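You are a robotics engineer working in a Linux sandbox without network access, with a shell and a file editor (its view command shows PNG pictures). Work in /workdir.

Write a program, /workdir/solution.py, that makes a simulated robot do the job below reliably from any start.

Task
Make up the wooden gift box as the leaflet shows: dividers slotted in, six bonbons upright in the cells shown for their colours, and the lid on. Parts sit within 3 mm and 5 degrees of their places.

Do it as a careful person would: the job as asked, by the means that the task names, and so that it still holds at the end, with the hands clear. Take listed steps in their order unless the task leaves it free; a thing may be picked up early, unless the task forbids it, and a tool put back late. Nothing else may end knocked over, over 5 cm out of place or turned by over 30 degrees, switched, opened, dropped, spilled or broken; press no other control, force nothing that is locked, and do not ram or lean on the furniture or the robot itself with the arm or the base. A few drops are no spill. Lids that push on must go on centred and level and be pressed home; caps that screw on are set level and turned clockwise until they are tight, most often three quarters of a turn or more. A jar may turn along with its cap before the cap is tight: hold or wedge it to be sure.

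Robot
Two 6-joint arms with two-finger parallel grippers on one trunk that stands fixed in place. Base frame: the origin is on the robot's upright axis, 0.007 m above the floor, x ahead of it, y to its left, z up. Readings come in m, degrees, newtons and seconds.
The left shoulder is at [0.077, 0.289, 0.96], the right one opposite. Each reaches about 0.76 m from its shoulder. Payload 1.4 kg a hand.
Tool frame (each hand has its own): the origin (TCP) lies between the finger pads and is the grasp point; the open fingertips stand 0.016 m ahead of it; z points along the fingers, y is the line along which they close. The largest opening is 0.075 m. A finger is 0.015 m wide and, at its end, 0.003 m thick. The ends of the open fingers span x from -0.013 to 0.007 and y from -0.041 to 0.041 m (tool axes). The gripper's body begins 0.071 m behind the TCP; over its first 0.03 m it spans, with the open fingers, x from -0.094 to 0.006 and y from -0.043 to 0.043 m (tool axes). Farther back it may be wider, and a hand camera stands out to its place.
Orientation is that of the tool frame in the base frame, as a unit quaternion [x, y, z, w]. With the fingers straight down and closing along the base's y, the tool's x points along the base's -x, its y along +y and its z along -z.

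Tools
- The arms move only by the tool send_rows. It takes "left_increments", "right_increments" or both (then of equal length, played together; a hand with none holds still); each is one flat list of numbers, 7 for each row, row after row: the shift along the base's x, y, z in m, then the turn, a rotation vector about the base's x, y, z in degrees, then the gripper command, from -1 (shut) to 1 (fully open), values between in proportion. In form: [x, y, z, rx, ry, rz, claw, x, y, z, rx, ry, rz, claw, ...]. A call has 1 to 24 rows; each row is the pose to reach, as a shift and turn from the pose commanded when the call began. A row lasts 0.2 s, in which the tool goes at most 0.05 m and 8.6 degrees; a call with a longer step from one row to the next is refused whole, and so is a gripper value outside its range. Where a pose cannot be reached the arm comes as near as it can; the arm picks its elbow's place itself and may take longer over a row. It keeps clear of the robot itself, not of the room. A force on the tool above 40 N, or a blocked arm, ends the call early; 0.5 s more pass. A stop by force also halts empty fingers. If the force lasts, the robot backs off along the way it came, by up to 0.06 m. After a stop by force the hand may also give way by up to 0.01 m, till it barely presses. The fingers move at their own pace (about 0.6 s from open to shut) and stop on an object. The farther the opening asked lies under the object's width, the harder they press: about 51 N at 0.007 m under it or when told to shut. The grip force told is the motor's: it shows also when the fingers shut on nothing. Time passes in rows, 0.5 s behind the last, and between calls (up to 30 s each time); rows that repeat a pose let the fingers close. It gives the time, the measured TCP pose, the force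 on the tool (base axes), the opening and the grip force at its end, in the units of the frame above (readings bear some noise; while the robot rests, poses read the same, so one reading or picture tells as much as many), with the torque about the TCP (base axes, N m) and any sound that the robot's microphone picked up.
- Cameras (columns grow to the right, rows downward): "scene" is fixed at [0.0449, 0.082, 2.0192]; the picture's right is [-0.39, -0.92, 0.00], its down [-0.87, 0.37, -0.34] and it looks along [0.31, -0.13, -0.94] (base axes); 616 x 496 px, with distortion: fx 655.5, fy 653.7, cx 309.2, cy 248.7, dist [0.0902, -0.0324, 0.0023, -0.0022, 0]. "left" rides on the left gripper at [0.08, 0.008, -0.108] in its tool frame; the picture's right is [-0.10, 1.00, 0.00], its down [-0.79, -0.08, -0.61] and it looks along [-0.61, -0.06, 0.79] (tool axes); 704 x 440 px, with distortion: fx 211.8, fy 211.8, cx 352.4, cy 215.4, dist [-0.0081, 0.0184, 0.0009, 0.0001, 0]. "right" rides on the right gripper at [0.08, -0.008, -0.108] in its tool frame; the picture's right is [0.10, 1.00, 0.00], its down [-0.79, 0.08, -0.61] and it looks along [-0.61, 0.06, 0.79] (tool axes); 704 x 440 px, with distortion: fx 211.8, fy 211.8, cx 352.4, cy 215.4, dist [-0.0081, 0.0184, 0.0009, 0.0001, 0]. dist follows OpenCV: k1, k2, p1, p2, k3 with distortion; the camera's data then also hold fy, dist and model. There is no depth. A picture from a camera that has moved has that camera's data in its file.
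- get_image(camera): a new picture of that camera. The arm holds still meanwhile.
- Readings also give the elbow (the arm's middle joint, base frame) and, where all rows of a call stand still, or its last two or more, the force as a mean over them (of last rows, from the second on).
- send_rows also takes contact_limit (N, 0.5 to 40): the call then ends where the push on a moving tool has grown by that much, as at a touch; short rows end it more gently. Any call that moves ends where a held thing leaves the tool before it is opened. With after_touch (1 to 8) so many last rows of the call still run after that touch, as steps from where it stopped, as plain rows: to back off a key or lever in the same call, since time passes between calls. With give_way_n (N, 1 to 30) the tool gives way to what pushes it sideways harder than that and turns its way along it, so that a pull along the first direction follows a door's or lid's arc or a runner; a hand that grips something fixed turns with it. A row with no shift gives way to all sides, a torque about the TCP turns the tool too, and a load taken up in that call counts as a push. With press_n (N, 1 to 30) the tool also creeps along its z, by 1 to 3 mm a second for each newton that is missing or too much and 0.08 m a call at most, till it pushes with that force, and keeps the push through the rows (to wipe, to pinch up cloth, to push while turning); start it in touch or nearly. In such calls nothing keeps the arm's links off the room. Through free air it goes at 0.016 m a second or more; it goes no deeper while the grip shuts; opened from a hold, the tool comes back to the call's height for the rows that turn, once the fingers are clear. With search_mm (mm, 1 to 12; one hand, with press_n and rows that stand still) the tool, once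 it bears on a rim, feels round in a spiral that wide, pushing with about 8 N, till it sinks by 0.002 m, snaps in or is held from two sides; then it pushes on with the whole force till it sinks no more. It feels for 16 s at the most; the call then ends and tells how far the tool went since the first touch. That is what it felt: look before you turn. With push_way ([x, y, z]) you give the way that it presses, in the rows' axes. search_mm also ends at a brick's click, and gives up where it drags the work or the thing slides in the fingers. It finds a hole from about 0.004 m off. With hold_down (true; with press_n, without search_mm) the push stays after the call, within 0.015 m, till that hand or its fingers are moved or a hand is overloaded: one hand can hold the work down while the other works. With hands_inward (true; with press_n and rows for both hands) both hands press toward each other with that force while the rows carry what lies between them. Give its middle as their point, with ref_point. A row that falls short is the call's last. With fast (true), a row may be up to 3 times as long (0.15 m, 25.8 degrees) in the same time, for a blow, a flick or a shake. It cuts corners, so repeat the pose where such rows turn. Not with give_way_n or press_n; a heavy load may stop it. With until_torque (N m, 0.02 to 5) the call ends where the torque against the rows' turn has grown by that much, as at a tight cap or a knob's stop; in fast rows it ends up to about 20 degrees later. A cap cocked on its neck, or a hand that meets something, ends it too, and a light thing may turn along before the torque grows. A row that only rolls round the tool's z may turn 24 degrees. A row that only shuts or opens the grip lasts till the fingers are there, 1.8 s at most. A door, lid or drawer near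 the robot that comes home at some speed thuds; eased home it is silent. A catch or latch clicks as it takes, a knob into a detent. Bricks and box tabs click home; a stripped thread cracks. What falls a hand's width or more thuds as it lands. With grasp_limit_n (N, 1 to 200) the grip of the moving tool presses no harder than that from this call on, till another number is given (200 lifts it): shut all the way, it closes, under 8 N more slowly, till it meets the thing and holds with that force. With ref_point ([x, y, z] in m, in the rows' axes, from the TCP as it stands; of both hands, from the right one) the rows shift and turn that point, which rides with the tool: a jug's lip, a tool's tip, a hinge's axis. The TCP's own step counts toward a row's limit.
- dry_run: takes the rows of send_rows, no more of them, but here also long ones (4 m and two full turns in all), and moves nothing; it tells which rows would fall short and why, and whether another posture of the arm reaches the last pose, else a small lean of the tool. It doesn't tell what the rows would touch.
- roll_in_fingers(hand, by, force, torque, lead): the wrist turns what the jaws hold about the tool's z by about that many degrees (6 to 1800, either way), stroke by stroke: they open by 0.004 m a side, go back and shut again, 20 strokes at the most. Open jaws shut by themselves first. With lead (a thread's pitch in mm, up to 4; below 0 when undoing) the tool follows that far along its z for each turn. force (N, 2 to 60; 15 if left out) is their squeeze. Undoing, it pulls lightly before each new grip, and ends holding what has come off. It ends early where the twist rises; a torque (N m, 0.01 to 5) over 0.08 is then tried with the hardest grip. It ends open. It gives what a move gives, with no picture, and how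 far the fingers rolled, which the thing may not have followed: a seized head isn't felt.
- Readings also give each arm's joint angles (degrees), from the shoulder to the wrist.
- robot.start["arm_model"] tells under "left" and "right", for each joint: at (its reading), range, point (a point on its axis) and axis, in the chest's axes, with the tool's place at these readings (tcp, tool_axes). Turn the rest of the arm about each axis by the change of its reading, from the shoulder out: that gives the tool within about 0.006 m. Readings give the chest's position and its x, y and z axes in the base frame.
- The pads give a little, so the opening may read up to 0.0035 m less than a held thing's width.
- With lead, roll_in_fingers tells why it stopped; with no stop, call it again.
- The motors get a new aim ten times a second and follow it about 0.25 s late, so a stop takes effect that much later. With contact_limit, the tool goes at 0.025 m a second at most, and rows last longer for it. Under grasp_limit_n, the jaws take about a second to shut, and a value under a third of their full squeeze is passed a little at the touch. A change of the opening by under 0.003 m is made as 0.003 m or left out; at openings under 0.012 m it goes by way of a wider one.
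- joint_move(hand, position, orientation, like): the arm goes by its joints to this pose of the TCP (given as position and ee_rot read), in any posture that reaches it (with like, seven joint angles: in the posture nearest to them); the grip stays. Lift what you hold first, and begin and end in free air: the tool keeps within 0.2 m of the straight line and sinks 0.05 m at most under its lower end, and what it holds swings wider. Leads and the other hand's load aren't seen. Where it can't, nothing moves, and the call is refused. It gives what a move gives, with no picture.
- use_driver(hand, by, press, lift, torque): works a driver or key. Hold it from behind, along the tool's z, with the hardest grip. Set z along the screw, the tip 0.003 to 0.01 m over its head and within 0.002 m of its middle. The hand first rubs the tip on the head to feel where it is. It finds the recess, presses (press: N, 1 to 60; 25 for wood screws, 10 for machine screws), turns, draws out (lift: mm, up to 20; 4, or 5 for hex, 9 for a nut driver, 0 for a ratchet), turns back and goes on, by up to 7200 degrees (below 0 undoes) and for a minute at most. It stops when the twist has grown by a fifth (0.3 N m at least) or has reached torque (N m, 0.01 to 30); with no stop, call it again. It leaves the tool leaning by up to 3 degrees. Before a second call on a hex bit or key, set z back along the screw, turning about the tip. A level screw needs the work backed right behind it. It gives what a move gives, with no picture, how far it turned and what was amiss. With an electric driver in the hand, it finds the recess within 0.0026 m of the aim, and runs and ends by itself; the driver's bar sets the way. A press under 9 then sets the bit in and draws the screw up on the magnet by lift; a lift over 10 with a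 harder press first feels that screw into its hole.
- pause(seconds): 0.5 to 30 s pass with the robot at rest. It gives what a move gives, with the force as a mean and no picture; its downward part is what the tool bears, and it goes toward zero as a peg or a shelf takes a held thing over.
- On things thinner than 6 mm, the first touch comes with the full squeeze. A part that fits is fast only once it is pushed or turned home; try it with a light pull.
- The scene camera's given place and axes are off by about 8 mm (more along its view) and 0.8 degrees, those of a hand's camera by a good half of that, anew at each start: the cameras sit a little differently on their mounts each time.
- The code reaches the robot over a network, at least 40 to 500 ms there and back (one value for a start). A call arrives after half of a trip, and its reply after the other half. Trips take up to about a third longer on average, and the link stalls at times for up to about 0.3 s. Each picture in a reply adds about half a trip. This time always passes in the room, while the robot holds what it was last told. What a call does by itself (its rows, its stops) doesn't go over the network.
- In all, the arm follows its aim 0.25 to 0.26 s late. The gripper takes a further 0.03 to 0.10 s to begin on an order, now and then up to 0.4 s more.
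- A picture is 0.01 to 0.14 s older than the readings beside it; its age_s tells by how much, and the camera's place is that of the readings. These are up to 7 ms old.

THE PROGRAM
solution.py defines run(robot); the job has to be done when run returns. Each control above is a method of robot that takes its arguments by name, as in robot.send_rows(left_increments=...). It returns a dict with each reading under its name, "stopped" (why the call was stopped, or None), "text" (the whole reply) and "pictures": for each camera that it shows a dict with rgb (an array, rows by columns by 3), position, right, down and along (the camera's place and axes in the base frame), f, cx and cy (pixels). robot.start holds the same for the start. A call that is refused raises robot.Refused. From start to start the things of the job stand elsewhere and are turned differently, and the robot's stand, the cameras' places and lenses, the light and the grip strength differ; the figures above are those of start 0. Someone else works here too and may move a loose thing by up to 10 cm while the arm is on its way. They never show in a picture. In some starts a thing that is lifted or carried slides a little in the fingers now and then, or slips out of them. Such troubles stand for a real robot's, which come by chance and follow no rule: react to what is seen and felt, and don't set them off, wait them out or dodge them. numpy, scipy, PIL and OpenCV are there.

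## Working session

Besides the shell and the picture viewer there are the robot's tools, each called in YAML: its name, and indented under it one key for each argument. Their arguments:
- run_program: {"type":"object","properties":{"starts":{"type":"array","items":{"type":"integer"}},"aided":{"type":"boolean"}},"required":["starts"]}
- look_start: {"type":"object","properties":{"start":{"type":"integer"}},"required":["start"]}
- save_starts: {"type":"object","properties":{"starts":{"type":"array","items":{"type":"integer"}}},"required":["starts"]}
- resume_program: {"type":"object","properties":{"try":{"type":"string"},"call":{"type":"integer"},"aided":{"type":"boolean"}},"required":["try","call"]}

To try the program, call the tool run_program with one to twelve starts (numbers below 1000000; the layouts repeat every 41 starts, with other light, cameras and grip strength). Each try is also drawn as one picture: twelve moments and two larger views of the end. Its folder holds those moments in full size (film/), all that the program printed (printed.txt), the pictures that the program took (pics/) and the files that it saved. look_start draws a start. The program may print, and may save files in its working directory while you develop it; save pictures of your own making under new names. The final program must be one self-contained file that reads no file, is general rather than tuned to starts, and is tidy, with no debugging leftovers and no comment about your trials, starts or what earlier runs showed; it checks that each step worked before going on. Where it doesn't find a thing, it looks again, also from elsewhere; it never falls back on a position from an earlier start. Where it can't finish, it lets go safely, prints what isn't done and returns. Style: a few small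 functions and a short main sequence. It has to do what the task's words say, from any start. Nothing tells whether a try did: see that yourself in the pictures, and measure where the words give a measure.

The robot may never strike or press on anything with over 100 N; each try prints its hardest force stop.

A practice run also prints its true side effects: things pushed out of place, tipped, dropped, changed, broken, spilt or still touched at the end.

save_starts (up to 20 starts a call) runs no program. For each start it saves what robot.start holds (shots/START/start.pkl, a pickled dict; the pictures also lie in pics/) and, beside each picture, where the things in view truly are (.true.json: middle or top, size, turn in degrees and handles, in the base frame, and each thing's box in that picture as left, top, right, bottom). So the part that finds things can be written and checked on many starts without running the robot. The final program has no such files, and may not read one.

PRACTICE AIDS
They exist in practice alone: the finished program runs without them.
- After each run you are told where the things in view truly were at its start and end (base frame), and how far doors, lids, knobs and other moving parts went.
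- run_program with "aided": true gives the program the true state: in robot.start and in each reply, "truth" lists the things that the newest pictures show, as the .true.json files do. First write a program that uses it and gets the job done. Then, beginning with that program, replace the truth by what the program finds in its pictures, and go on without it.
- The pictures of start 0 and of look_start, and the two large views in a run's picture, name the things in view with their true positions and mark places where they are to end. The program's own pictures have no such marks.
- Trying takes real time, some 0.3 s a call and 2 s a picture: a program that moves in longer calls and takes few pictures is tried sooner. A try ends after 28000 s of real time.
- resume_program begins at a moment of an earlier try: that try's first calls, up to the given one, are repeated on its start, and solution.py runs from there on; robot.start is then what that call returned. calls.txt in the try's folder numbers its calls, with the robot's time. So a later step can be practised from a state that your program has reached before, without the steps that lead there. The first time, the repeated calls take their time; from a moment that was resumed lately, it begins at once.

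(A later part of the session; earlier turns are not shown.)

```bash
cd /workdir; cat src/c_vision.py src/d_arm.py
```

```text
# ------------------------------------------------------------------------------------ seeing

PATCH = 5


def camera_pose(picture):
    axes = np.c_[picture["right"], picture["down"], picture["along"]]
    return pose(np.array(picture["position"]) * 1000, Rotation.from_matrix(axes).as_matrix())


def blurred(image, sigma):
    return cv2.GaussianBlur(image, (0, 0), sigma)


def sample(image, pixels, method=cv2.INTER_LINEAR):
    """The image's values at these places; zero outside it."""
    flat = pixels.reshape(-1, pixels.shape[-2], 2).astype(np.float32)
    parts = [cv2.remap(image, flat[i:i + 30000], None, method) for i in range(0, len(flat), 30000)]
    return np.concatenate(parts).reshape(pixels.shape[:-1] + image.shape[2:])


def tones_of(rgb, blur=1):
    red, green, blue = cv2.split(np.log(blurred(np.float32(rgb), blur) + 12))
    return np.dstack([(red + green) / 2, red - green, green - blue])


def table_tone(pictures):
    """How this camera shows the green table top; other colours are measured against it."""
    some = np.vstack([tones_of(picture["rgb"])[::3, ::3].reshape(-1, 3) for picture in pictures])
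    some = some[(some[:, 0] > 3.7) & (some[:, 2] > -0.1) & (some[:, 2] < 0.5)]
    return np.median(some[some[:, 1] < np.percentile(some[:, 1], 4) + 0.14], 0)


class View:
    """A picture, the pose of its camera, and which of its pixels nothing known covers."""

    def __init__(self, picture, camera, cast=0):
        self.picture, self.camera, self.cast = picture, camera, cast
        self.rgb = picture["rgb"].astype(np.float32)
        red, green, blue = cv2.split(self.rgb + 12)
        self.layers = np.dstack([self.rgb, 50 * np.log(2 * red / (green + blue))])
        self.clear = np.zeros(self.rgb.shape[:2], np.float32)
        self.clear[4:-4, 4:-4] = 1
        self.colour_maps = {}

    def pixels(self, frames, points):
        seen = moved(inv(self.camera) @ frames, points)
        depth = np.maximum(seen[..., 2], 1)
        x, y = np.clip(seen[..., 0] / depth, -4, 4), np.clip(seen[..., 1] / depth, -4, 4)
        lens, r = self.picture, x * x + y * y
        k1, k2, p1, p2, k3 = lens.get("dist", np.zeros(5))
        within = np.minimum(r, 4)
        gain = 1 + within * (k1 + within * (k2 + within * k3))
        u = x * gain + 2 * p1 * x * y + p2 * (r + 2 * x * x)
        v = y * gain + 2 * p2 * x * y + p1 * (r + 2 * y * y)
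        return np.stack([u * lens["f"] + lens["cx"], v * lens.get("fy", lens["f"]) + lens["cy"]], -1)

    def eye(self, frame):
        return (inv(frame) @ self.camera)[:3, 3]

    def without(self, frame, hulls):
        """This view, less what these convex pieces of a thing at that pose hide."""
        view = copy(self)
        view.clear, view.colour_maps = self.clear.copy(), {}
        for points in hulls:
            polygon = cv2.convexHull(self.pixels(frame, points).round().astype(np.int32))
            cv2.fillConvexPoly(view.clear, polygon, 0)
            cv2.polylines(view.clear, [polygon], True, 0, 4)
        return view

    def shows(self, pixels):
        return sample(self.clear, pixels) > 0.9

    @cached_property
    def tones(self):
        return np.minimum(tones_of(self.rgb) - self.cast, np.float32([9, 1.5, 1.2]))

    def colour(self, name):
        """From 1 where a pixel has this colour to -1 where it has not; 0 where it is covered."""
        if name not in self.colour_maps:
            middle, spread = np.float32(COLOURS[name])
            distance = (((self.tones - middle) / spread) ** 2).sum(2)
            self.colour_maps[name] = (2 / (1 + distance ** 3) - 1) * self.clear
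        return self.colour_maps[name]

    def edge_field(self, blur):
        """Strength and direction of the picture's edges, the latter by twice its angle."""
        tones = tones_of(self.rgb, 0.8) * np.float32([1, 2.5, 1.2])
        dx, dy = cv2.Sobel(tones, -1, 1, 0), cv2.Sobel(tones, -1, 0, 1)
        field = np.dstack([dot(dx, dx) - dot(dy, dy), 2 * dot(dx, dy)]) / (dot(dx, dx) + dot(dy, dy) + 0.3)
        return blurred(field * self.clear[..., None], blur)

    def project(self, shape, frame):
        """The shape's visible outline: points, their pixels, and the normals in the picture."""
        points, ways = shape.outline(self.eye(frame))
        pixels = self.pixels(frame, points)
        run = self.pixels(frame, points + ways) - pixels
        normals = run[:, ::-1] * [1, -1] / (norm(run, axis=1, keepdims=True) + 1e-9)
        shown = self.shows(pixels)
        if shown.sum() < max(12, len(shown) / 6):
            raise Trouble("too little of it is in view")
        return points[shown], pixels[shown], normals[shown]

    def edges_near(self, pixels, normals, reach):
        """How far along each normal the likeliest edge lies, and how strong it is."""
        steps = np.arange(-reach - 1.5, reach + 1.6, 0.5)
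        lines = pixels[:, None] + steps[:, None] * normals[:, None]
        beside = (normals[:, ::-1] * [1, -1])[:, None]
        profile = sum(sample(self.layers, lines + k * beside, cv2.INTER_CUBIC) for k in (-1, 0, 1)) / 3
        slope = norm(profile[:, 2:] - profile[:, :-2], axis=2)
        before, here, after, steps = slope[:, :-2], slope[:, 1:-1], slope[:, 2:], steps[2:-2]
        peaks = here * ((here >= before) & (here > after) & self.shows(lines[:, 2:-2]))
        best = np.arange(len(peaks)), (peaks * np.exp(-(steps / reach) ** 2)).argmax(1)
        bend = np.minimum(before[best] - 2 * here[best] + after[best], -1e-3)
        return steps[best[1]] + np.clip((before[best] - after[best]) / bend, -1, 1) / 4, peaks[best]


def colour_score(view, spots, frames):
    """How well the colours suit a shape's spots at each of these poses, from -1 to 1."""
    total = sum(weight * sample(view.colour(colour), view.pixels(frames, points)).mean(-1)
                for colour, points, weight in spots)
    return total / sum(abs(weight) for _, _, weight in spots)


def edge_score(view, field, shape, frames):
    """How well the edges follow the shape's outline at each of these neighbouring poses."""
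    points, _, normals = view.project(shape, frames[len(frames) // 2])
    x, y = normals.T
    return (sample(field, view.pixels(frames, points)) * np.c_[x * x - y * y, 2 * x * y]).sum(2).mean(1)


def colour_share(view, shape, frame):
    """The share of the shape's visible surface that has its main colour."""
    colour, points, _ = shape.spots[0]
    pixels = view.pixels(frame, points)
    return (sample(view.colour(colour), pixels) > 0).sum() / max(view.shows(pixels).sum(), 1)


def fit(view, shape, guess, freedom, reaches=(5, 3, 2, 1.5), pivot=np.eye(4)):
    """Pull the shape's outline onto the picture's edges: its pose and the share that matches.

    The freedom tells how far it may lie from the guess, along and about the pivot's axes.
    """
    def frames(offsets):
        return guess @ pivot @ displaced(offsets) @ inv(pivot)

    offsets, stiffness = np.zeros(6), 1 / np.square(freedom, dtype=float)
    for reach in reaches:
        points, pixels, normals = view.project(shape, frames(offsets))
        gaps, strength = view.edges_near(pixels, normals, reach)
        nudged = view.pixels(frames(offsets + 0.01 * np.eye(6)), points)
        slopes = ((nudged - pixels) * normals).sum(2).T / 0.01
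        trust, step = np.clip((strength - 4) / 25, 0, 1), np.zeros(6)
        for scale in (reach / 2, reach / 3, reach / 4, reach / 5):
            weights = trust / (1 + ((gaps - slopes @ step) / scale) ** 2) * 4
            step = np.linalg.solve(slopes.T * weights @ slopes + np.diag(stiffness),
                                   slopes.T * weights @ gaps - stiffness * offsets)
        offsets += step
    rarity = ((normals @ normals.T) ** 8).sum(1) ** -0.5     # lest long parallel edges decide alone
    return frames(offsets), np.average((abs(gaps - slopes @ step) < 0.7) & (strength > 6), weights=rarity)


def home_in(view, shape, guess):
    """The pose near the guess that colours and edges support best, found on ever finer grids."""
    for step, count in ((6, 4), (2, 2)):
        eye = view.eye(guess)
        pixel = norm(eye) / view.picture["f"]
        across = np.arange(-count, count + 1) * step * min(pixel, 1.0)
        turns = np.arange(-2, 3) * step / 2 if shape.symmetry > 1 else [0]
        offsets = grid(across, across, np.array([-1, 0, 1]) * step * 0.008, [0], [0], turns)
        offsets[:, :3] = offsets[:, :3] * [1, 1, 0] + offsets[:, 2:3] * eye
        frames, field = guess @ displaced(offsets), view.edge_field(step / 2 / max(pixel, 1))
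        guess = frames[(2 * edge_score(view, field, shape, frames) + colour_score(view, shape.spots, frames)).argmax()]
    return guess


def match_tipped(view, shapes, guesses, reach):
    """Which of these shapes of a bonbon is seen within reach of a guess: how clearly, the shape, its pose."""
    def best(shape, guess, reach, step, depths=(0,)):
        across, eye = np.arange(-reach, reach + 0.1, step), view.eye(guess)
        frames = guess @ pose(grid(across, across, depths) @ facing_axes(eye))
        try:
            scores = edge_score(view, field, shape, frames) + 0.4 * colour_score(view, shape.spots_from(eye), frames)
        except Trouble:
            return 0, shape, guess
        return scores.max(), shape, frames[scores.argmax()]

    field = view.edge_field(0.7)
    rough = [max((best(shape, guess, reach, 1.2) for guess in guesses), key=itemgetter(0)) for shape in shapes]
    return max((best(shape, frame, 0.6, 0.6, range(-4, 5, 2)) for _, shape, frame in rough), key=itemgetter(0))


def patches(height):
    """The middles of the squares in which the table is mapped."""
    return grid(np.arange(150, 800, PATCH), np.arange(-450, 550, PATCH), [height]).reshape(650 // PATCH, -1, 3)


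def sweep(view, shape, height, area):
    """The likeliest poses of the shape anywhere in this area of the table."""
    colour, points, _ = shape.spots[0]
    pixels = view.pixels(shift(z=points[:, 2].mean()), patches(height))
    hits = np.uint8(sample(cv2.dilate(view.colour(colour), np.ones((3, 3))), pixels) > 0)
    size = 2 * int(norm(points[:, :2], axis=1).min() / PATCH) + 1
    places = patches(height)[cv2.dilate(hits, np.ones((size, size))) & area > 0]
    if not len(places):
        return []
    frames = np.concatenate([pose(places) @ turn(z=angle) for angle in range(0, shape.symmetry, 10)])
    scores = np.concatenate([colour_score(view, shape.spots, frames[i:i + 4000])
                             for i in range(0, len(frames), 4000)])
    found = []
    while len(found) < 3 and scores.max() > 0.25:
        found.append(frames[scores.argmax()])
        apart = norm(frames[:, :2, 3] - found[-1][:2, 3], axis=1)
        scores[(apart < 20) & (frames[:, :3, 0] @ found[-1][:3, 0] > 0.8)] = -1
    return found


def best_match(view, shape, guesses, freedom):
    """The best pose that any of the guesses leads to and its quality; no pose if none is sound."""
    solid = isinstance(shape, Solid)

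    def starts(guess):
        yield guess
        yield home_in(view, shape, guess)
        if solid and best is not None:      # one side of a wall is like the other
            yield from guess @ pose(circle(4, 0, 8))
            ways = np.array([(1, 0, 0), (0, 1, 0), unit(view.eye(best))])
            yield from levelled(best) @ pose(np.vstack([np.zeros(3), 7 * ways, -7 * ways]))

    best, best_quality, best_score = None, 0, -np.inf
    for guess in guesses:
        with suppress(Trouble):
            for start in starts(guess):
                frame, quality = fit(view, shape, start, freedom)
                rise, slope = frame[2, 3] - guess[2, 3], lean(inv(guess) @ frame)
                score = quality - solid * (0.03 * (rise / freedom[2]) ** 2 + 0.01 * (slope / freedom[3]) ** 2)
                sound = quality > 0.55 and abs(rise) < 3 * freedom[2] + 0.02 * norm(view.eye(guess))
                sound &= slope < 4 + 2 * freedom[3]
                sound &= colour_share(view, shape, frame) > 0.4 or quality > 0.8 and solid
                if sound and score > best_score + 0.02:
                    best, best_quality, best_score = frame, quality, score
                if best_score > 0.96:
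                    return best, best_quality
    return best, best_quality


def find_mount(pictures, listed, opening):
    """Where the camera truly sits on its hand, from the dark fingers in its pictures."""
    view = View({**pictures[0], "rgb": np.max([p["rgb"] for p in pictures], 0)}, listed)
    fingers = Solid([[(0, 0, 90), (1, 1, 91)]], finger_edges(opening), [])
    fingers.points, fingers.ways = along(fingers.edges, least=10)
    points, _, normals = view.project(fingers, np.eye(4))
    frames = pose(grid(*[np.arange(-13.5, 14, 1.5)] * 3))
    pixels, light = view.pixels(frames, points), np.log(blurred(view.rgb[..., 1], 1) + 10)
    contrast = sample(light, pixels + 2 * normals) - sample(light, pixels - 2 * normals)
    guess = frames[np.minimum(contrast, 0.6).mean(1).argmax()]
    tool, quality = fit(view, fingers, guess, (5, 5, 5, 0.3, 0.3, 0.3), (3, 2, 1.5))
    if quality < 0.7:
        raise Trouble("a hand's camera does not show its fingers clearly")
    return inv(tool) @ listed


# -------------------------------------------------------------------------------------- arms

UP = np.array([0.0, 0, 1])
DOWN = turn(y=180)
REACH = 510     # from the shoulder to the wrist's first joint
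GENTLY = 1      # newtons of grip on a bonbon
FIRMLY = 4.2    # from a firmer grip the fingers spring far apart when they open
SNUG = 31.2     # the opening that just clears a bonbon


def hand_pose(x, y, z, yaw=0, tilt=0):
    """The tool pose whose fingertips reach down to this point, turned and leaning back."""
    height = z + 6 * abs(np.sin(np.radians(tilt)))
    return shift(x, y, height) @ turn(z=yaw) @ turn(y=-tilt) @ DOWN @ shift(z=-TIP)


def posture(side, tools):
    """A point on each of the arm's six joint axes, and those axes, at these tool poses."""
    x, z = tools[..., :3, 0], tools[..., :3, 2]
    wrist = tools[..., :3, 3] - 43.8 * x - 166.2 * z
    foot = np.broadcast_to([60.0, 300 * side, 960], wrist.shape)
    out = unit((wrist - foot) * [1, 1, 0])
    across = np.cross(UP, out)
    down = unit(z - dot(z, across) * across)
    shoulder, cuff = foot + 20 * out, wrist - 74 * down
    way = unit(cuff - shoulder)
    span = dot(cuff - shoulder, way)
    ahead = np.minimum((span ** 2 + 264 ** 2 - 252.2 ** 2) / (2 * span), 264)
    elbow = shoulder + ahead * way + np.sqrt(264 ** 2 - ahead ** 2) * np.cross(way, across)
    return ([foot, shoulder, elbow, cuff, wrist, wrist],
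            [np.cross(out, across), across, across, across, np.cross(down, across), z])


def slack(side, tools):
    """How far these tool poses lie inside the arm's limits, in mm or degrees."""
    (_, shoulder, elbow, cuff, _, _), (_, across, _, _, _, z) = posture(side, tools)
    down = unit(z - dot(z, across) * across)
    bend = np.arccos(np.clip(dot(unit(cuff - elbow), down), -1, 1))
    roll = np.arctan2(dot(tools[..., :3, 0], across), dot(tools[..., :3, 1], across))
    ahead, _, high = np.split(moved(tools, [(80, 0, -108)])[..., 0, :], 3, -1)
    off_body = np.maximum(ahead - 185, np.minimum(ahead - 140, high - 866))     # of the camera
    return np.concatenate([REACH - norm(cuff - shoulder, axis=-1, keepdims=True), off_body,
                           99 - np.degrees(bend), 112 - abs(np.degrees(roll))], -1).min(-1)


def within_reach(side, tools):
    """These tool poses, drawn in toward the shoulder where the arm is too short for them."""
    (_, shoulder, _, cuff, _, _), _ = posture(side, tools)
    excess = np.maximum(norm(cuff - shoulder, axis=-1, keepdims=True) - REACH - 2, 0)
    return pose(excess * unit((shoulder - cuff) * [1, 1, 0])) @ tools


def skewing(side, tools, errors):
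    """The motion of the tool that these errors of the joints' angles make."""
    motion = np.eye(4)
    for point, axis, error in zip(*posture(side, tools), errors):
        motion = motion @ displaced(np.concatenate([point, axis * error], -1)) @ pose(-point)
    return motion


def eased(count):
    return (1 - np.cos(np.linspace(0, np.pi, int(np.ceil(count * np.pi / 2)) + 2)[1:])) / 2


def straight(start, end, step):
    """Poses from start to end, setting off and arriving gently, at most `step` apart."""
    change = offsets_of(inv(start) @ end)
    shares = eased(max(norm(change[:3]) / step, norm(change[3:]) / min(step / 2, 7)))
    return list(start @ displaced(shares[:, None] * change))


def swing(side, start, end):
    """Poses from start to end that turn the hand the way round that its wrist allows."""
    def values(tool):
        across = posture(side, tool)[1][1]
        facing = np.degrees(np.arctan2(-across[0], across[1]))
        yaw, *rest = Rotation.from_matrix((tool @ DOWN)[:3, :3]).as_euler("ZYX", degrees=True)
        return np.r_[tool[:3, 3], facing + wrapped(yaw - facing), rest]

    change = values(end) - values(start)
    rows = values(start) + eased(max(norm(change[:3]) / 40, abs(change[3:]).sum() / 7))[:, None] * change
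    return list(pose(rows[:, :3], Rotation.from_euler("ZYX", rows[:, 3:], degrees=True).as_matrix()) @ DOWN)


class Hand:
    """One arm with its gripper and camera."""

    def __init__(self, robot, name, side):
        self.robot, self.name, self.side = robot, name, side
        self.errors, self.cast, self.claw, self.spread = np.zeros(6), 0, 1.0, 75
        self.held, self.hold, self.grasp, self.taken_at = None, None, np.eye(4), None
        self.note(robot.start)
        self.command, self.sag = self.reading, np.zeros(3)
        self.mount = inv(self.reading) @ camera_pose(robot.start["pictures"][name])

    def note(self, reply):
        axes = Rotation.from_quat(reply[self.name + "_ee_rot"]).as_matrix()
        self.reading = pose(np.array(reply[self.name + "_position"]) * 1000, axes)
        self.opening = reply[self.name + "_gripper_width"] * 1000
        self.squeeze = reply[self.name + "_grip_force"]

    @property
    def tool(self):
        return skewing(self.side, self.reading, self.errors) @ self.reading

    def send(self, rows, **limits):
        try:
            reply = self.robot.send_rows(**{self.name + "_increments": np.ravel(rows).tolist()}, **limits)
        except self.robot.Refused as refusal:
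            raise Trouble(f"the {self.name} arm refuses to move: {refusal}") from None
        self.note(reply)
        return reply

    def follow(self, path, **limits):
        """Take the tool through these poses, allowing for the joints' errors and their sag."""
        aims = path = np.array(path)
        for _ in range(4):
            aims = inv(skewing(self.side, aims, self.errors)) @ path
        aims, shortfall = within_reach(self.side, pose(-self.sag) @ aims), np.zeros(6)
        for some in np.array_split(aims, (len(aims) + 23) // 24):
            some = some @ displaced(np.linspace(shortfall, 0, len(some)))
            turns = Rotation.from_matrix((some @ inv(self.command))[:, :3, :3]).as_rotvec(degrees=True)
            rows = np.c_[(some - self.command)[:, :3, 3] / 1000, turns, [self.claw] * len(some)]
            reply = self.send(rows, **limits)
            self.command = self.reading if reply["stopped"] or "out of reach" in reply["text"] else some[-1]
            shortfall = offsets_of(inv(some[-1]) @ self.command)
            if reply["stopped"]:
                raise Trouble(f"the {self.name} hand was stopped: {reply['stopped']}")

    def allow_for_lag(self, share):
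        self.sag += share * np.clip((self.reading - self.command)[:3, 3] - self.sag, -5, 5)

    def glide(self, *targets, step=10, sway=0, **limits):
        """Go straight from target to target, swaying this far to either side on the way."""
        stops = [self.tool, *targets]
        path = [tool for start, end in zip(stops, targets) for tool in straight(start, end, step)]
        path = [tool @ shift(y=sway * np.sin((len(path) - i) * np.pi / 4)) for i, tool in enumerate(path)]
        self.follow(path + stops[-1:], **limits)

    def settle(self, target):
        """Come down on the target from above: the joints' friction then acts alike each time."""
        self.glide(shift(z=7) @ target, target, step=3)
        self.allow_for_lag((0.8, 0.9, 0.55))

    def press(self, force):
        """Push straight down with about this many newtons, and ease off again."""
        with suppress(Trouble):
            self.glide(shift(z=-20) @ self.tool, step=2, contact_limit=force)
        self.glide(shift(z=-2) @ self.tool)

    def travel(self, target, height):
        """Go to the target, with the tool no lower than this height on the way across."""
        start, end = (shift(z=max(0, height - p[2, 3])) @ p for p in (self.tool, target))
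        self.follow(straight(self.tool, start, 15) + swing(self.side, start, end)
                    + straight(end, target, 15) + [target])
        self.allow_for_lag(0.4)

    def grip(self, opening, force=200):
        self.claw = min(opening / 37.5 - 1, 1.0)
        self.send([0, 0, 0, 0, 0, 0, self.claw] * 3, grasp_limit_n=force)

    def close_on(self, thing):
        self.grip(0, GENTLY if thing.soft else 200)

    def release(self):
        """Open by the least step that the fingers make, and keep them firmly there."""
        for _ in range(3):
            wanted = self.opening + 2.8
            self.grip(wanted, GENTLY)
            if self.opening > wanted - 0.8:
                break
        self.grip(wanted)
        self.held = None

    def pinch(self):
        """Close on a bonbon from close by, and anew if the grip turns out rather firm."""
        for _ in range(5):
            self.grip(SNUG)
            self.grip(0, GENTLY)
            if self.squeeze < FIRMLY:
                break

    def is_gripping(self):
        return self.hold.least < self.opening < self.hold.width + 1.2

    def view(self, picture, reading):
        tool = skewing(self.side, reading, self.errors) @ reading
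        return View(picture, tool @ self.mount, self.cast).without(tool, gripper_hulls(self.opening))

    def look(self):
        return self.view(self.robot.get_image(camera=self.name)["pictures"][self.name], self.reading)
```

```bash
cd /workdir; cat src/e_things.py src/f_bench.py
```

```text
# ------------------------------------------------------------------------------------ things

Hold = namedtuple("Hold", "spot tool width least cost")
Plan = namedtuple("Plan", "hand facing hold way")


class Thing:
    """A thing of the job: where it was last seen, how to hold it, and its seat in the box."""

    def __init__(self, name, shape, holds=(), seat=np.eye(4), insert=None, check=None, tipped=None):
        self.name, self.shape, self.holds, self.seat = name, shape, holds, seat
        self.insert, self.check = insert, check
        self.tipped = tipped                        # a bonbon as it is when it lies on its side
        self.kind = name.split()[-1]
        self.soft, self.round = self.kind == "bonbon", isinstance(shape, Dome)
        self.home, self.offset = None, np.eye(4)    # what it stands in, and its pose there
        self.lost, self.done, self.plan = True, False, None

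    @property
    def pose(self):
        return self.home.pose @ self.offset if self.home else self.offset

    def place(self, frame, home=None):
        self.home, self.offset, self.lost = home, inv(home.pose) @ frame if home else frame, False

    def lose(self, near):
        self.home, self.offset, self.lost = None, near, True


def holds(place, yaw, width, best_tilt, tilts, cost=0, roll=0, least=None):
    tips = pose(place) @ turn(z=yaw)
    return [Hold(tips @ shift(z=4), tips @ turn(x=roll) @ hand_pose(0, 0, 0, 0, tilt), width,
                 least or 0.9 * width - 1.9, cost + ((tilt - best_tilt) / 10) ** 2) for tilt in tilts]


def strain(hand, tools):
    """A cost that grows as these poses, and the way down to them, near the arm's limits."""
    room = np.minimum(slack(hand.side, tools), slack(hand.side, shift(z=45) @ tools))
    return np.where(room > 0, np.maximum(1 - room / 20, 0) ** 2 * 2, np.inf)


def crowding(frame, hold):
    """A cost for fingers in a bonbon's cell: beside a wall they can open only if they lean off it."""
    cell, tool = (frame[:2, 3] / (CELL_X, CELL_Y)).round(), frame @ hold.tool
    backward, sideways, _ = cell @ tool[:2, :3].round()
    off_middle = abs((frame[:2, 3] - cell * (CELL_X, CELL_Y)) @ tool[:2, 1])
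    roll = np.sign(tool[2, 1].round(1))
    if off_middle > 1 or sideways and roll != sideways or backward > 0 and lean(tool @ DOWN) > 27:
        return np.inf
    return 2 + 4 * abs(tool[0, 1]) if sideways else abs(roll)


def hindrance(bench, bonbon, tools):
    """A cost for what stands in the way of the open fingers, or of the camera's sight of the bonbon."""
    others = np.vstack([moved(other.pose, other.shape.points) for other in bench.things
                        if other is not bonbon and not other.lost])
    others = others[norm(others - bonbon.pose[:3, 3], axis=1) < 30 + others[:, 2] - bench.table]
    gaps = others[:, None, None] - moved(tools, along(finger_edges(44) + [((0, 0, TIP), (30, 0, -30))], 6)[0])
    return ((norm(gaps[..., :2], axis=-1) < 5) & (gaps[..., 2] > -3)).any(0).sum(-1)


def plans(bench, thing, seats):
    """All ways to take the thing to these seats, each with its costs."""
    def turns(step):
        return [turn(z=angle) for angle in range(0, 360, max(step, thing.shape.symmetry))]

    facings = turns(90 if thing.home else 15)
    in_hand = [(hand, hand.hold) for hand in bench.hands if hand.held is thing]
    for hand, hold in in_hand or product([hand for hand in bench.hands if not hand.held], thing.holds):
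        tools = thing.pose @ facings @ hold.tool
        costs = strain(hand, tools) + hold.cost + [abs(heading(tool)) / 200 for tool in tools]
        if thing.soft and thing.home:
            costs += [crowding(frame, hold) for frame in thing.offset @ facings]
        elif thing.soft:
            costs += hindrance(bench, thing, tools)
        for way in turns(90):
            cost = (0 if in_hand else costs.min()) + (crowding(thing.seat @ way, hold) if thing.soft else 0)
            if cost < np.inf:
                tools = seats @ way @ hold.tool
                yield (cost + strain(hand, tools) - slack(hand.side, tools) / 500,
                       Plan(hand, facings[costs.argmin()], hold, way))


def best_plan(bench, thing, seat):
    cost, plan = min(plans(bench, thing, seat), key=lambda way: way[0], default=(np.inf, None))
    if cost == np.inf:
        raise Impossible(f"no hand can take the {thing.name} to its place")
    return plan


def least_costs(bench, thing, seats):
    return np.min([np.full(len(seats), 100.0)] + [cost for cost, _ in plans(bench, thing, seats)], 0)


# ------------------------------------------------------------------------------ the work place

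# Where the left hand looks over the table from (x, y, z, yaw, tilt); the right one mirrors them.
LOOKOUTS = [(320, 300, 930, -30, 5), (400, 200, 890, 25, 15), (440, 60, 890, -15, 20),
            (320, 40, 920, -45, 5), (290, 130, 920, 5, 0)]
PARKED = (300, 420, 930, 0, 5)
RESTING = (20, 20, 3, 0.7, 0.7, 10)


class Bench:
    """The hands, and what is known of the table and the things on it."""

    def __init__(self, robot, parts):
        self.hands = [Hand(robot, "left", 1), Hand(robot, "right", -1)]
        self.parts, self.table, self.mishaps = parts, 740.0, 0
        self.top = self.bare = None     # maps of the table's top, and of where nothing stands on it
        self.box = Thing("box", BOX, [hold for y in (-46.9, 46.9)
                                      for hold in holds((0, y, RIM - 12), 0, 7, 20, range(0, 46, 5))])
        self.rack = Thing("rack", None)
        self.things = [self.box, self.rack] + parts
        for divider, slot in zip(parts, RACK_SLOTS):
            divider.place(slot, self.rack)
        self.shape_rack()

    def shape_rack(self):
        self.rack.shape = rack_shape([(p.shape, p.offset) for p in self.parts if p.home is self.rack])

    def go(self, hand, target, height=76):
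        """Take the hand to the target above everything on the table, with the other one aside."""
        for other in self.hands:
            if other is not hand and norm((other.tool - station(other, PARKED))[:3, 3]) > 40:
                other.travel(station(other, PARKED), self.table + 110)
        hand.travel(target, self.table + (90 if hand.held is self.box else height))

    def find(self, view, thing, least=0.6):
        """Note where the view shows the thing; tells whether it does, with at least this quality."""
        if thing.home:
            if self.find(view, thing.home) and thing.home is self.rack:
                frame, _ = fit(view, thing.shape, thing.pose, (2, 0.3, 0.1, 6, 0.1, 0.3))
                thing.offset = thing.offset @ shift(x=(inv(thing.pose) @ frame)[0, 3])
            return not thing.home.lost
        height = thing.pose[2, 3] - self.table
        if abs(height) < 20:
            guesses = [shift(z=0 if thing.soft else np.clip(height, 0, 3) - height) @ levelled(thing.pose)]
        else:
            guesses = [thing.pose] if thing.shape is LID else []    # it may lie on the box
        frame, quality = best_match(view, thing.shape, guesses, RESTING)
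        if quality < 0.8:
            guesses += sweep(view, thing.shape, self.table, self.top)
            frame, quality = best_match(view, thing.shape, guesses, RESTING)
        expected = quality > 0 and norm((frame - thing.pose)[:3, 3]) < 25
        thing.lost = quality < (least if expected else 0.8)
        if not thing.lost:
            turned, symmetry = heading(inv(frame) @ thing.pose), thing.shape.symmetry
            thing.place(frame @ turn(z=symmetry * round(turned / symmetry)))
        return not thing.lost

    def green(self, view):
        """The map of where the view shows the bare table top."""
        return sample(view.colour("table"), view.pixels(np.eye(4), patches(self.table))) > 0.3

    def unobstructed(self, view, hand):
        """The hand's view, less what it holds and the near side of the table behind the robot's stand."""
        if hand.held:
            frame = hand.tool @ hand.grasp
            view = view.without(frame, hand.held.shape.hulls(view.eye(frame)))
        if view.camera[0, 3] < 200:
            near = patches(self.table)[(self.green(view).sum(1) > 5).argmax(), 0, 0]
            view = view.without(shift(near, view.camera[1, 3], self.table),
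                                [grid([-120, 0], range(-150, 151, 50), [0])])
        return view

    def inside(self, view, thing, frame):
        """The view of a thing at this pose in the box, less what stands before it."""
        eye, spot = view.eye(self.box.pose), (inv(self.box.pose) @ frame)[:3, 3]
        walls = [] if thing.shape is LID else list(BOX.blocks[:4])
        hulls = []
        if thing.soft:
            walls += [moved(part.seat, part.shape.blocks[0]) for part in self.parts[:3] if part.done]
            hulls += [moved(part.offset, part.shape.points) for part in self.parts if part.round
                      and part.home and norm(eye - part.offset[:3, 3]) < norm(eye - spot) - 10]
        for wall in walls:
            axis, middle = np.ptp(wall, axis=0).argmin(), wall.mean(0)
            if ((eye - middle) * np.sign(middle - spot))[axis] > -4:
                hulls.append(grid(*wall.T))
        return view.without(self.box.pose, hulls)


def station(hand, values):
    return hand_pose(*np.multiply(values, [1, hand.side, 1, hand.side, 1]))


def calibrate(bench, sightings):
    """Find the joints' errors that make all views agree, with things level and on one table."""
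    if all(thing.round for _, thing, _, _ in sightings):
        raise Trouble("the box, the rack and the lid are nowhere to be seen")
    hands, things, readings, seen = map(np.array, zip(*sightings))
    flat = np.array([not thing.round for thing in things])

    def places(errors):
        frames = readings @ seen
        for hand, own in zip(bench.hands, errors.reshape(2, 6)):
            mine = hands == hand
            frames[mine] = skewing(hand.side, readings, own)[mine] @ frames[mine]
        return frames

    def disagreement(errors):
        frames = places(errors)
        apart = [frames[things == thing, :3, 3] - np.median(frames[things == thing, :3, 3], 0)
                 for thing in dict.fromkeys(things)]
        return np.r_[np.vstack(apart).ravel() / 2.5, np.degrees(frames[flat, :2, 2]).ravel() / 0.7,
                     (frames[flat, 2, 3] - np.median(frames[flat, 2, 3])) / 2,
                     errors / np.tile([1, 1.5, 1.5, 3, 3, 3], 2)]

    errors = least_squares(disagreement, np.zeros(12), loss="soft_l1").x
    for hand, own in zip(bench.hands, errors.reshape(2, 6)):
        hand.errors = own
    frames = places(errors)
    bench.table = np.median(frames[flat, 2, 3])
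    rays = (frames - readings @ [hand.mount for hand in hands])[:, :3, 3]
    frames[~flat, :3, 3] += (rays * (bench.table + DISH - frames[:, 2:3, 3]) / rays[:, 2:])[~flat]
    for thing in dict.fromkeys(things):
        own = frames[things == thing]
        thing.place(levelled(min(own, key=lambda frame: norm(own - frame, axis=(1, 2)).sum())))


def map_table(bench, shots):
    """Note where the shots show the table's top to be bare, and how far it extends."""
    bench.bare = np.any([bench.green(Hand.view(*shot)) for shot in shots], 0)
    outlines, _ = cv2.findContours(np.uint8(bench.bare), cv2.RETR_EXTERNAL, cv2.CHAIN_APPROX_SIMPLE)
    bench.top = cv2.fillConvexPoly(np.zeros(bench.bare.shape, np.uint8),
                                   cv2.convexHull(max(outlines, key=cv2.contourArea)), 1)


def sightings_in(bench, shots):
    """What these shots show: the hand, the thing, the hand's reading and the thing's pose from there."""
    for hand, picture, reading in shots:
        view = hand.view(picture, reading)
        for thing in [thing for thing in bench.things if not thing.home]:
            freedom = (20, 20, 12, 0.1, 0.1, 0.1) if thing.round else (20, 20, 12, 4, 4, 10)
            guesses = [thing.pose] * (not thing.lost) + sweep(view, thing.shape, bench.table, bench.top)
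            frame, quality = best_match(view, thing.shape, guesses, freedom)
            if quality > (0.85 if thing.round else 0.75):
                yield hand, thing, reading, hand.mount @ inv(view.camera) @ frame


def survey(bench):
    """Look over the table with both hands: find the things, the bare top and the arms' errors."""
    shots = []
    for hand in bench.hands:
        for lookout in LOOKOUTS:
            bench.go(hand, station(hand, lookout))
            shots.append((hand, hand.look().picture, hand.reading))
        pictures = [picture for owner, picture, _ in shots if owner is hand]
        hand.mount, hand.cast = find_mount(pictures, hand.mount, hand.opening), table_tone(pictures)
    map_table(bench, shots)
    for _ in range(2):      # once the errors are roughly known, more is found in the same pictures
        calibrate(bench, list(sightings_in(bench, shots)))
        map_table(bench, shots)


def looks_around(bench, near):
    """Views from one lookout after another, first with the hand that is nearer to this place."""
    for hand in sorted(bench.hands, key=lambda hand: norm((hand.tool - near)[:3, 3])):
        for lookout in [] if hand.held else LOOKOUTS[::-1]:
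            bench.go(hand, station(hand, lookout))
            yield hand.look()


def locate(bench, thing):
    """Look for the thing if it is not where it was last seen."""
    thing = thing.home or thing
    if thing.lost and not any(bench.find(view, thing) for view in looks_around(bench, thing.pose)):
        raise Impossible(f"the {thing.name} is nowhere to be seen")
```

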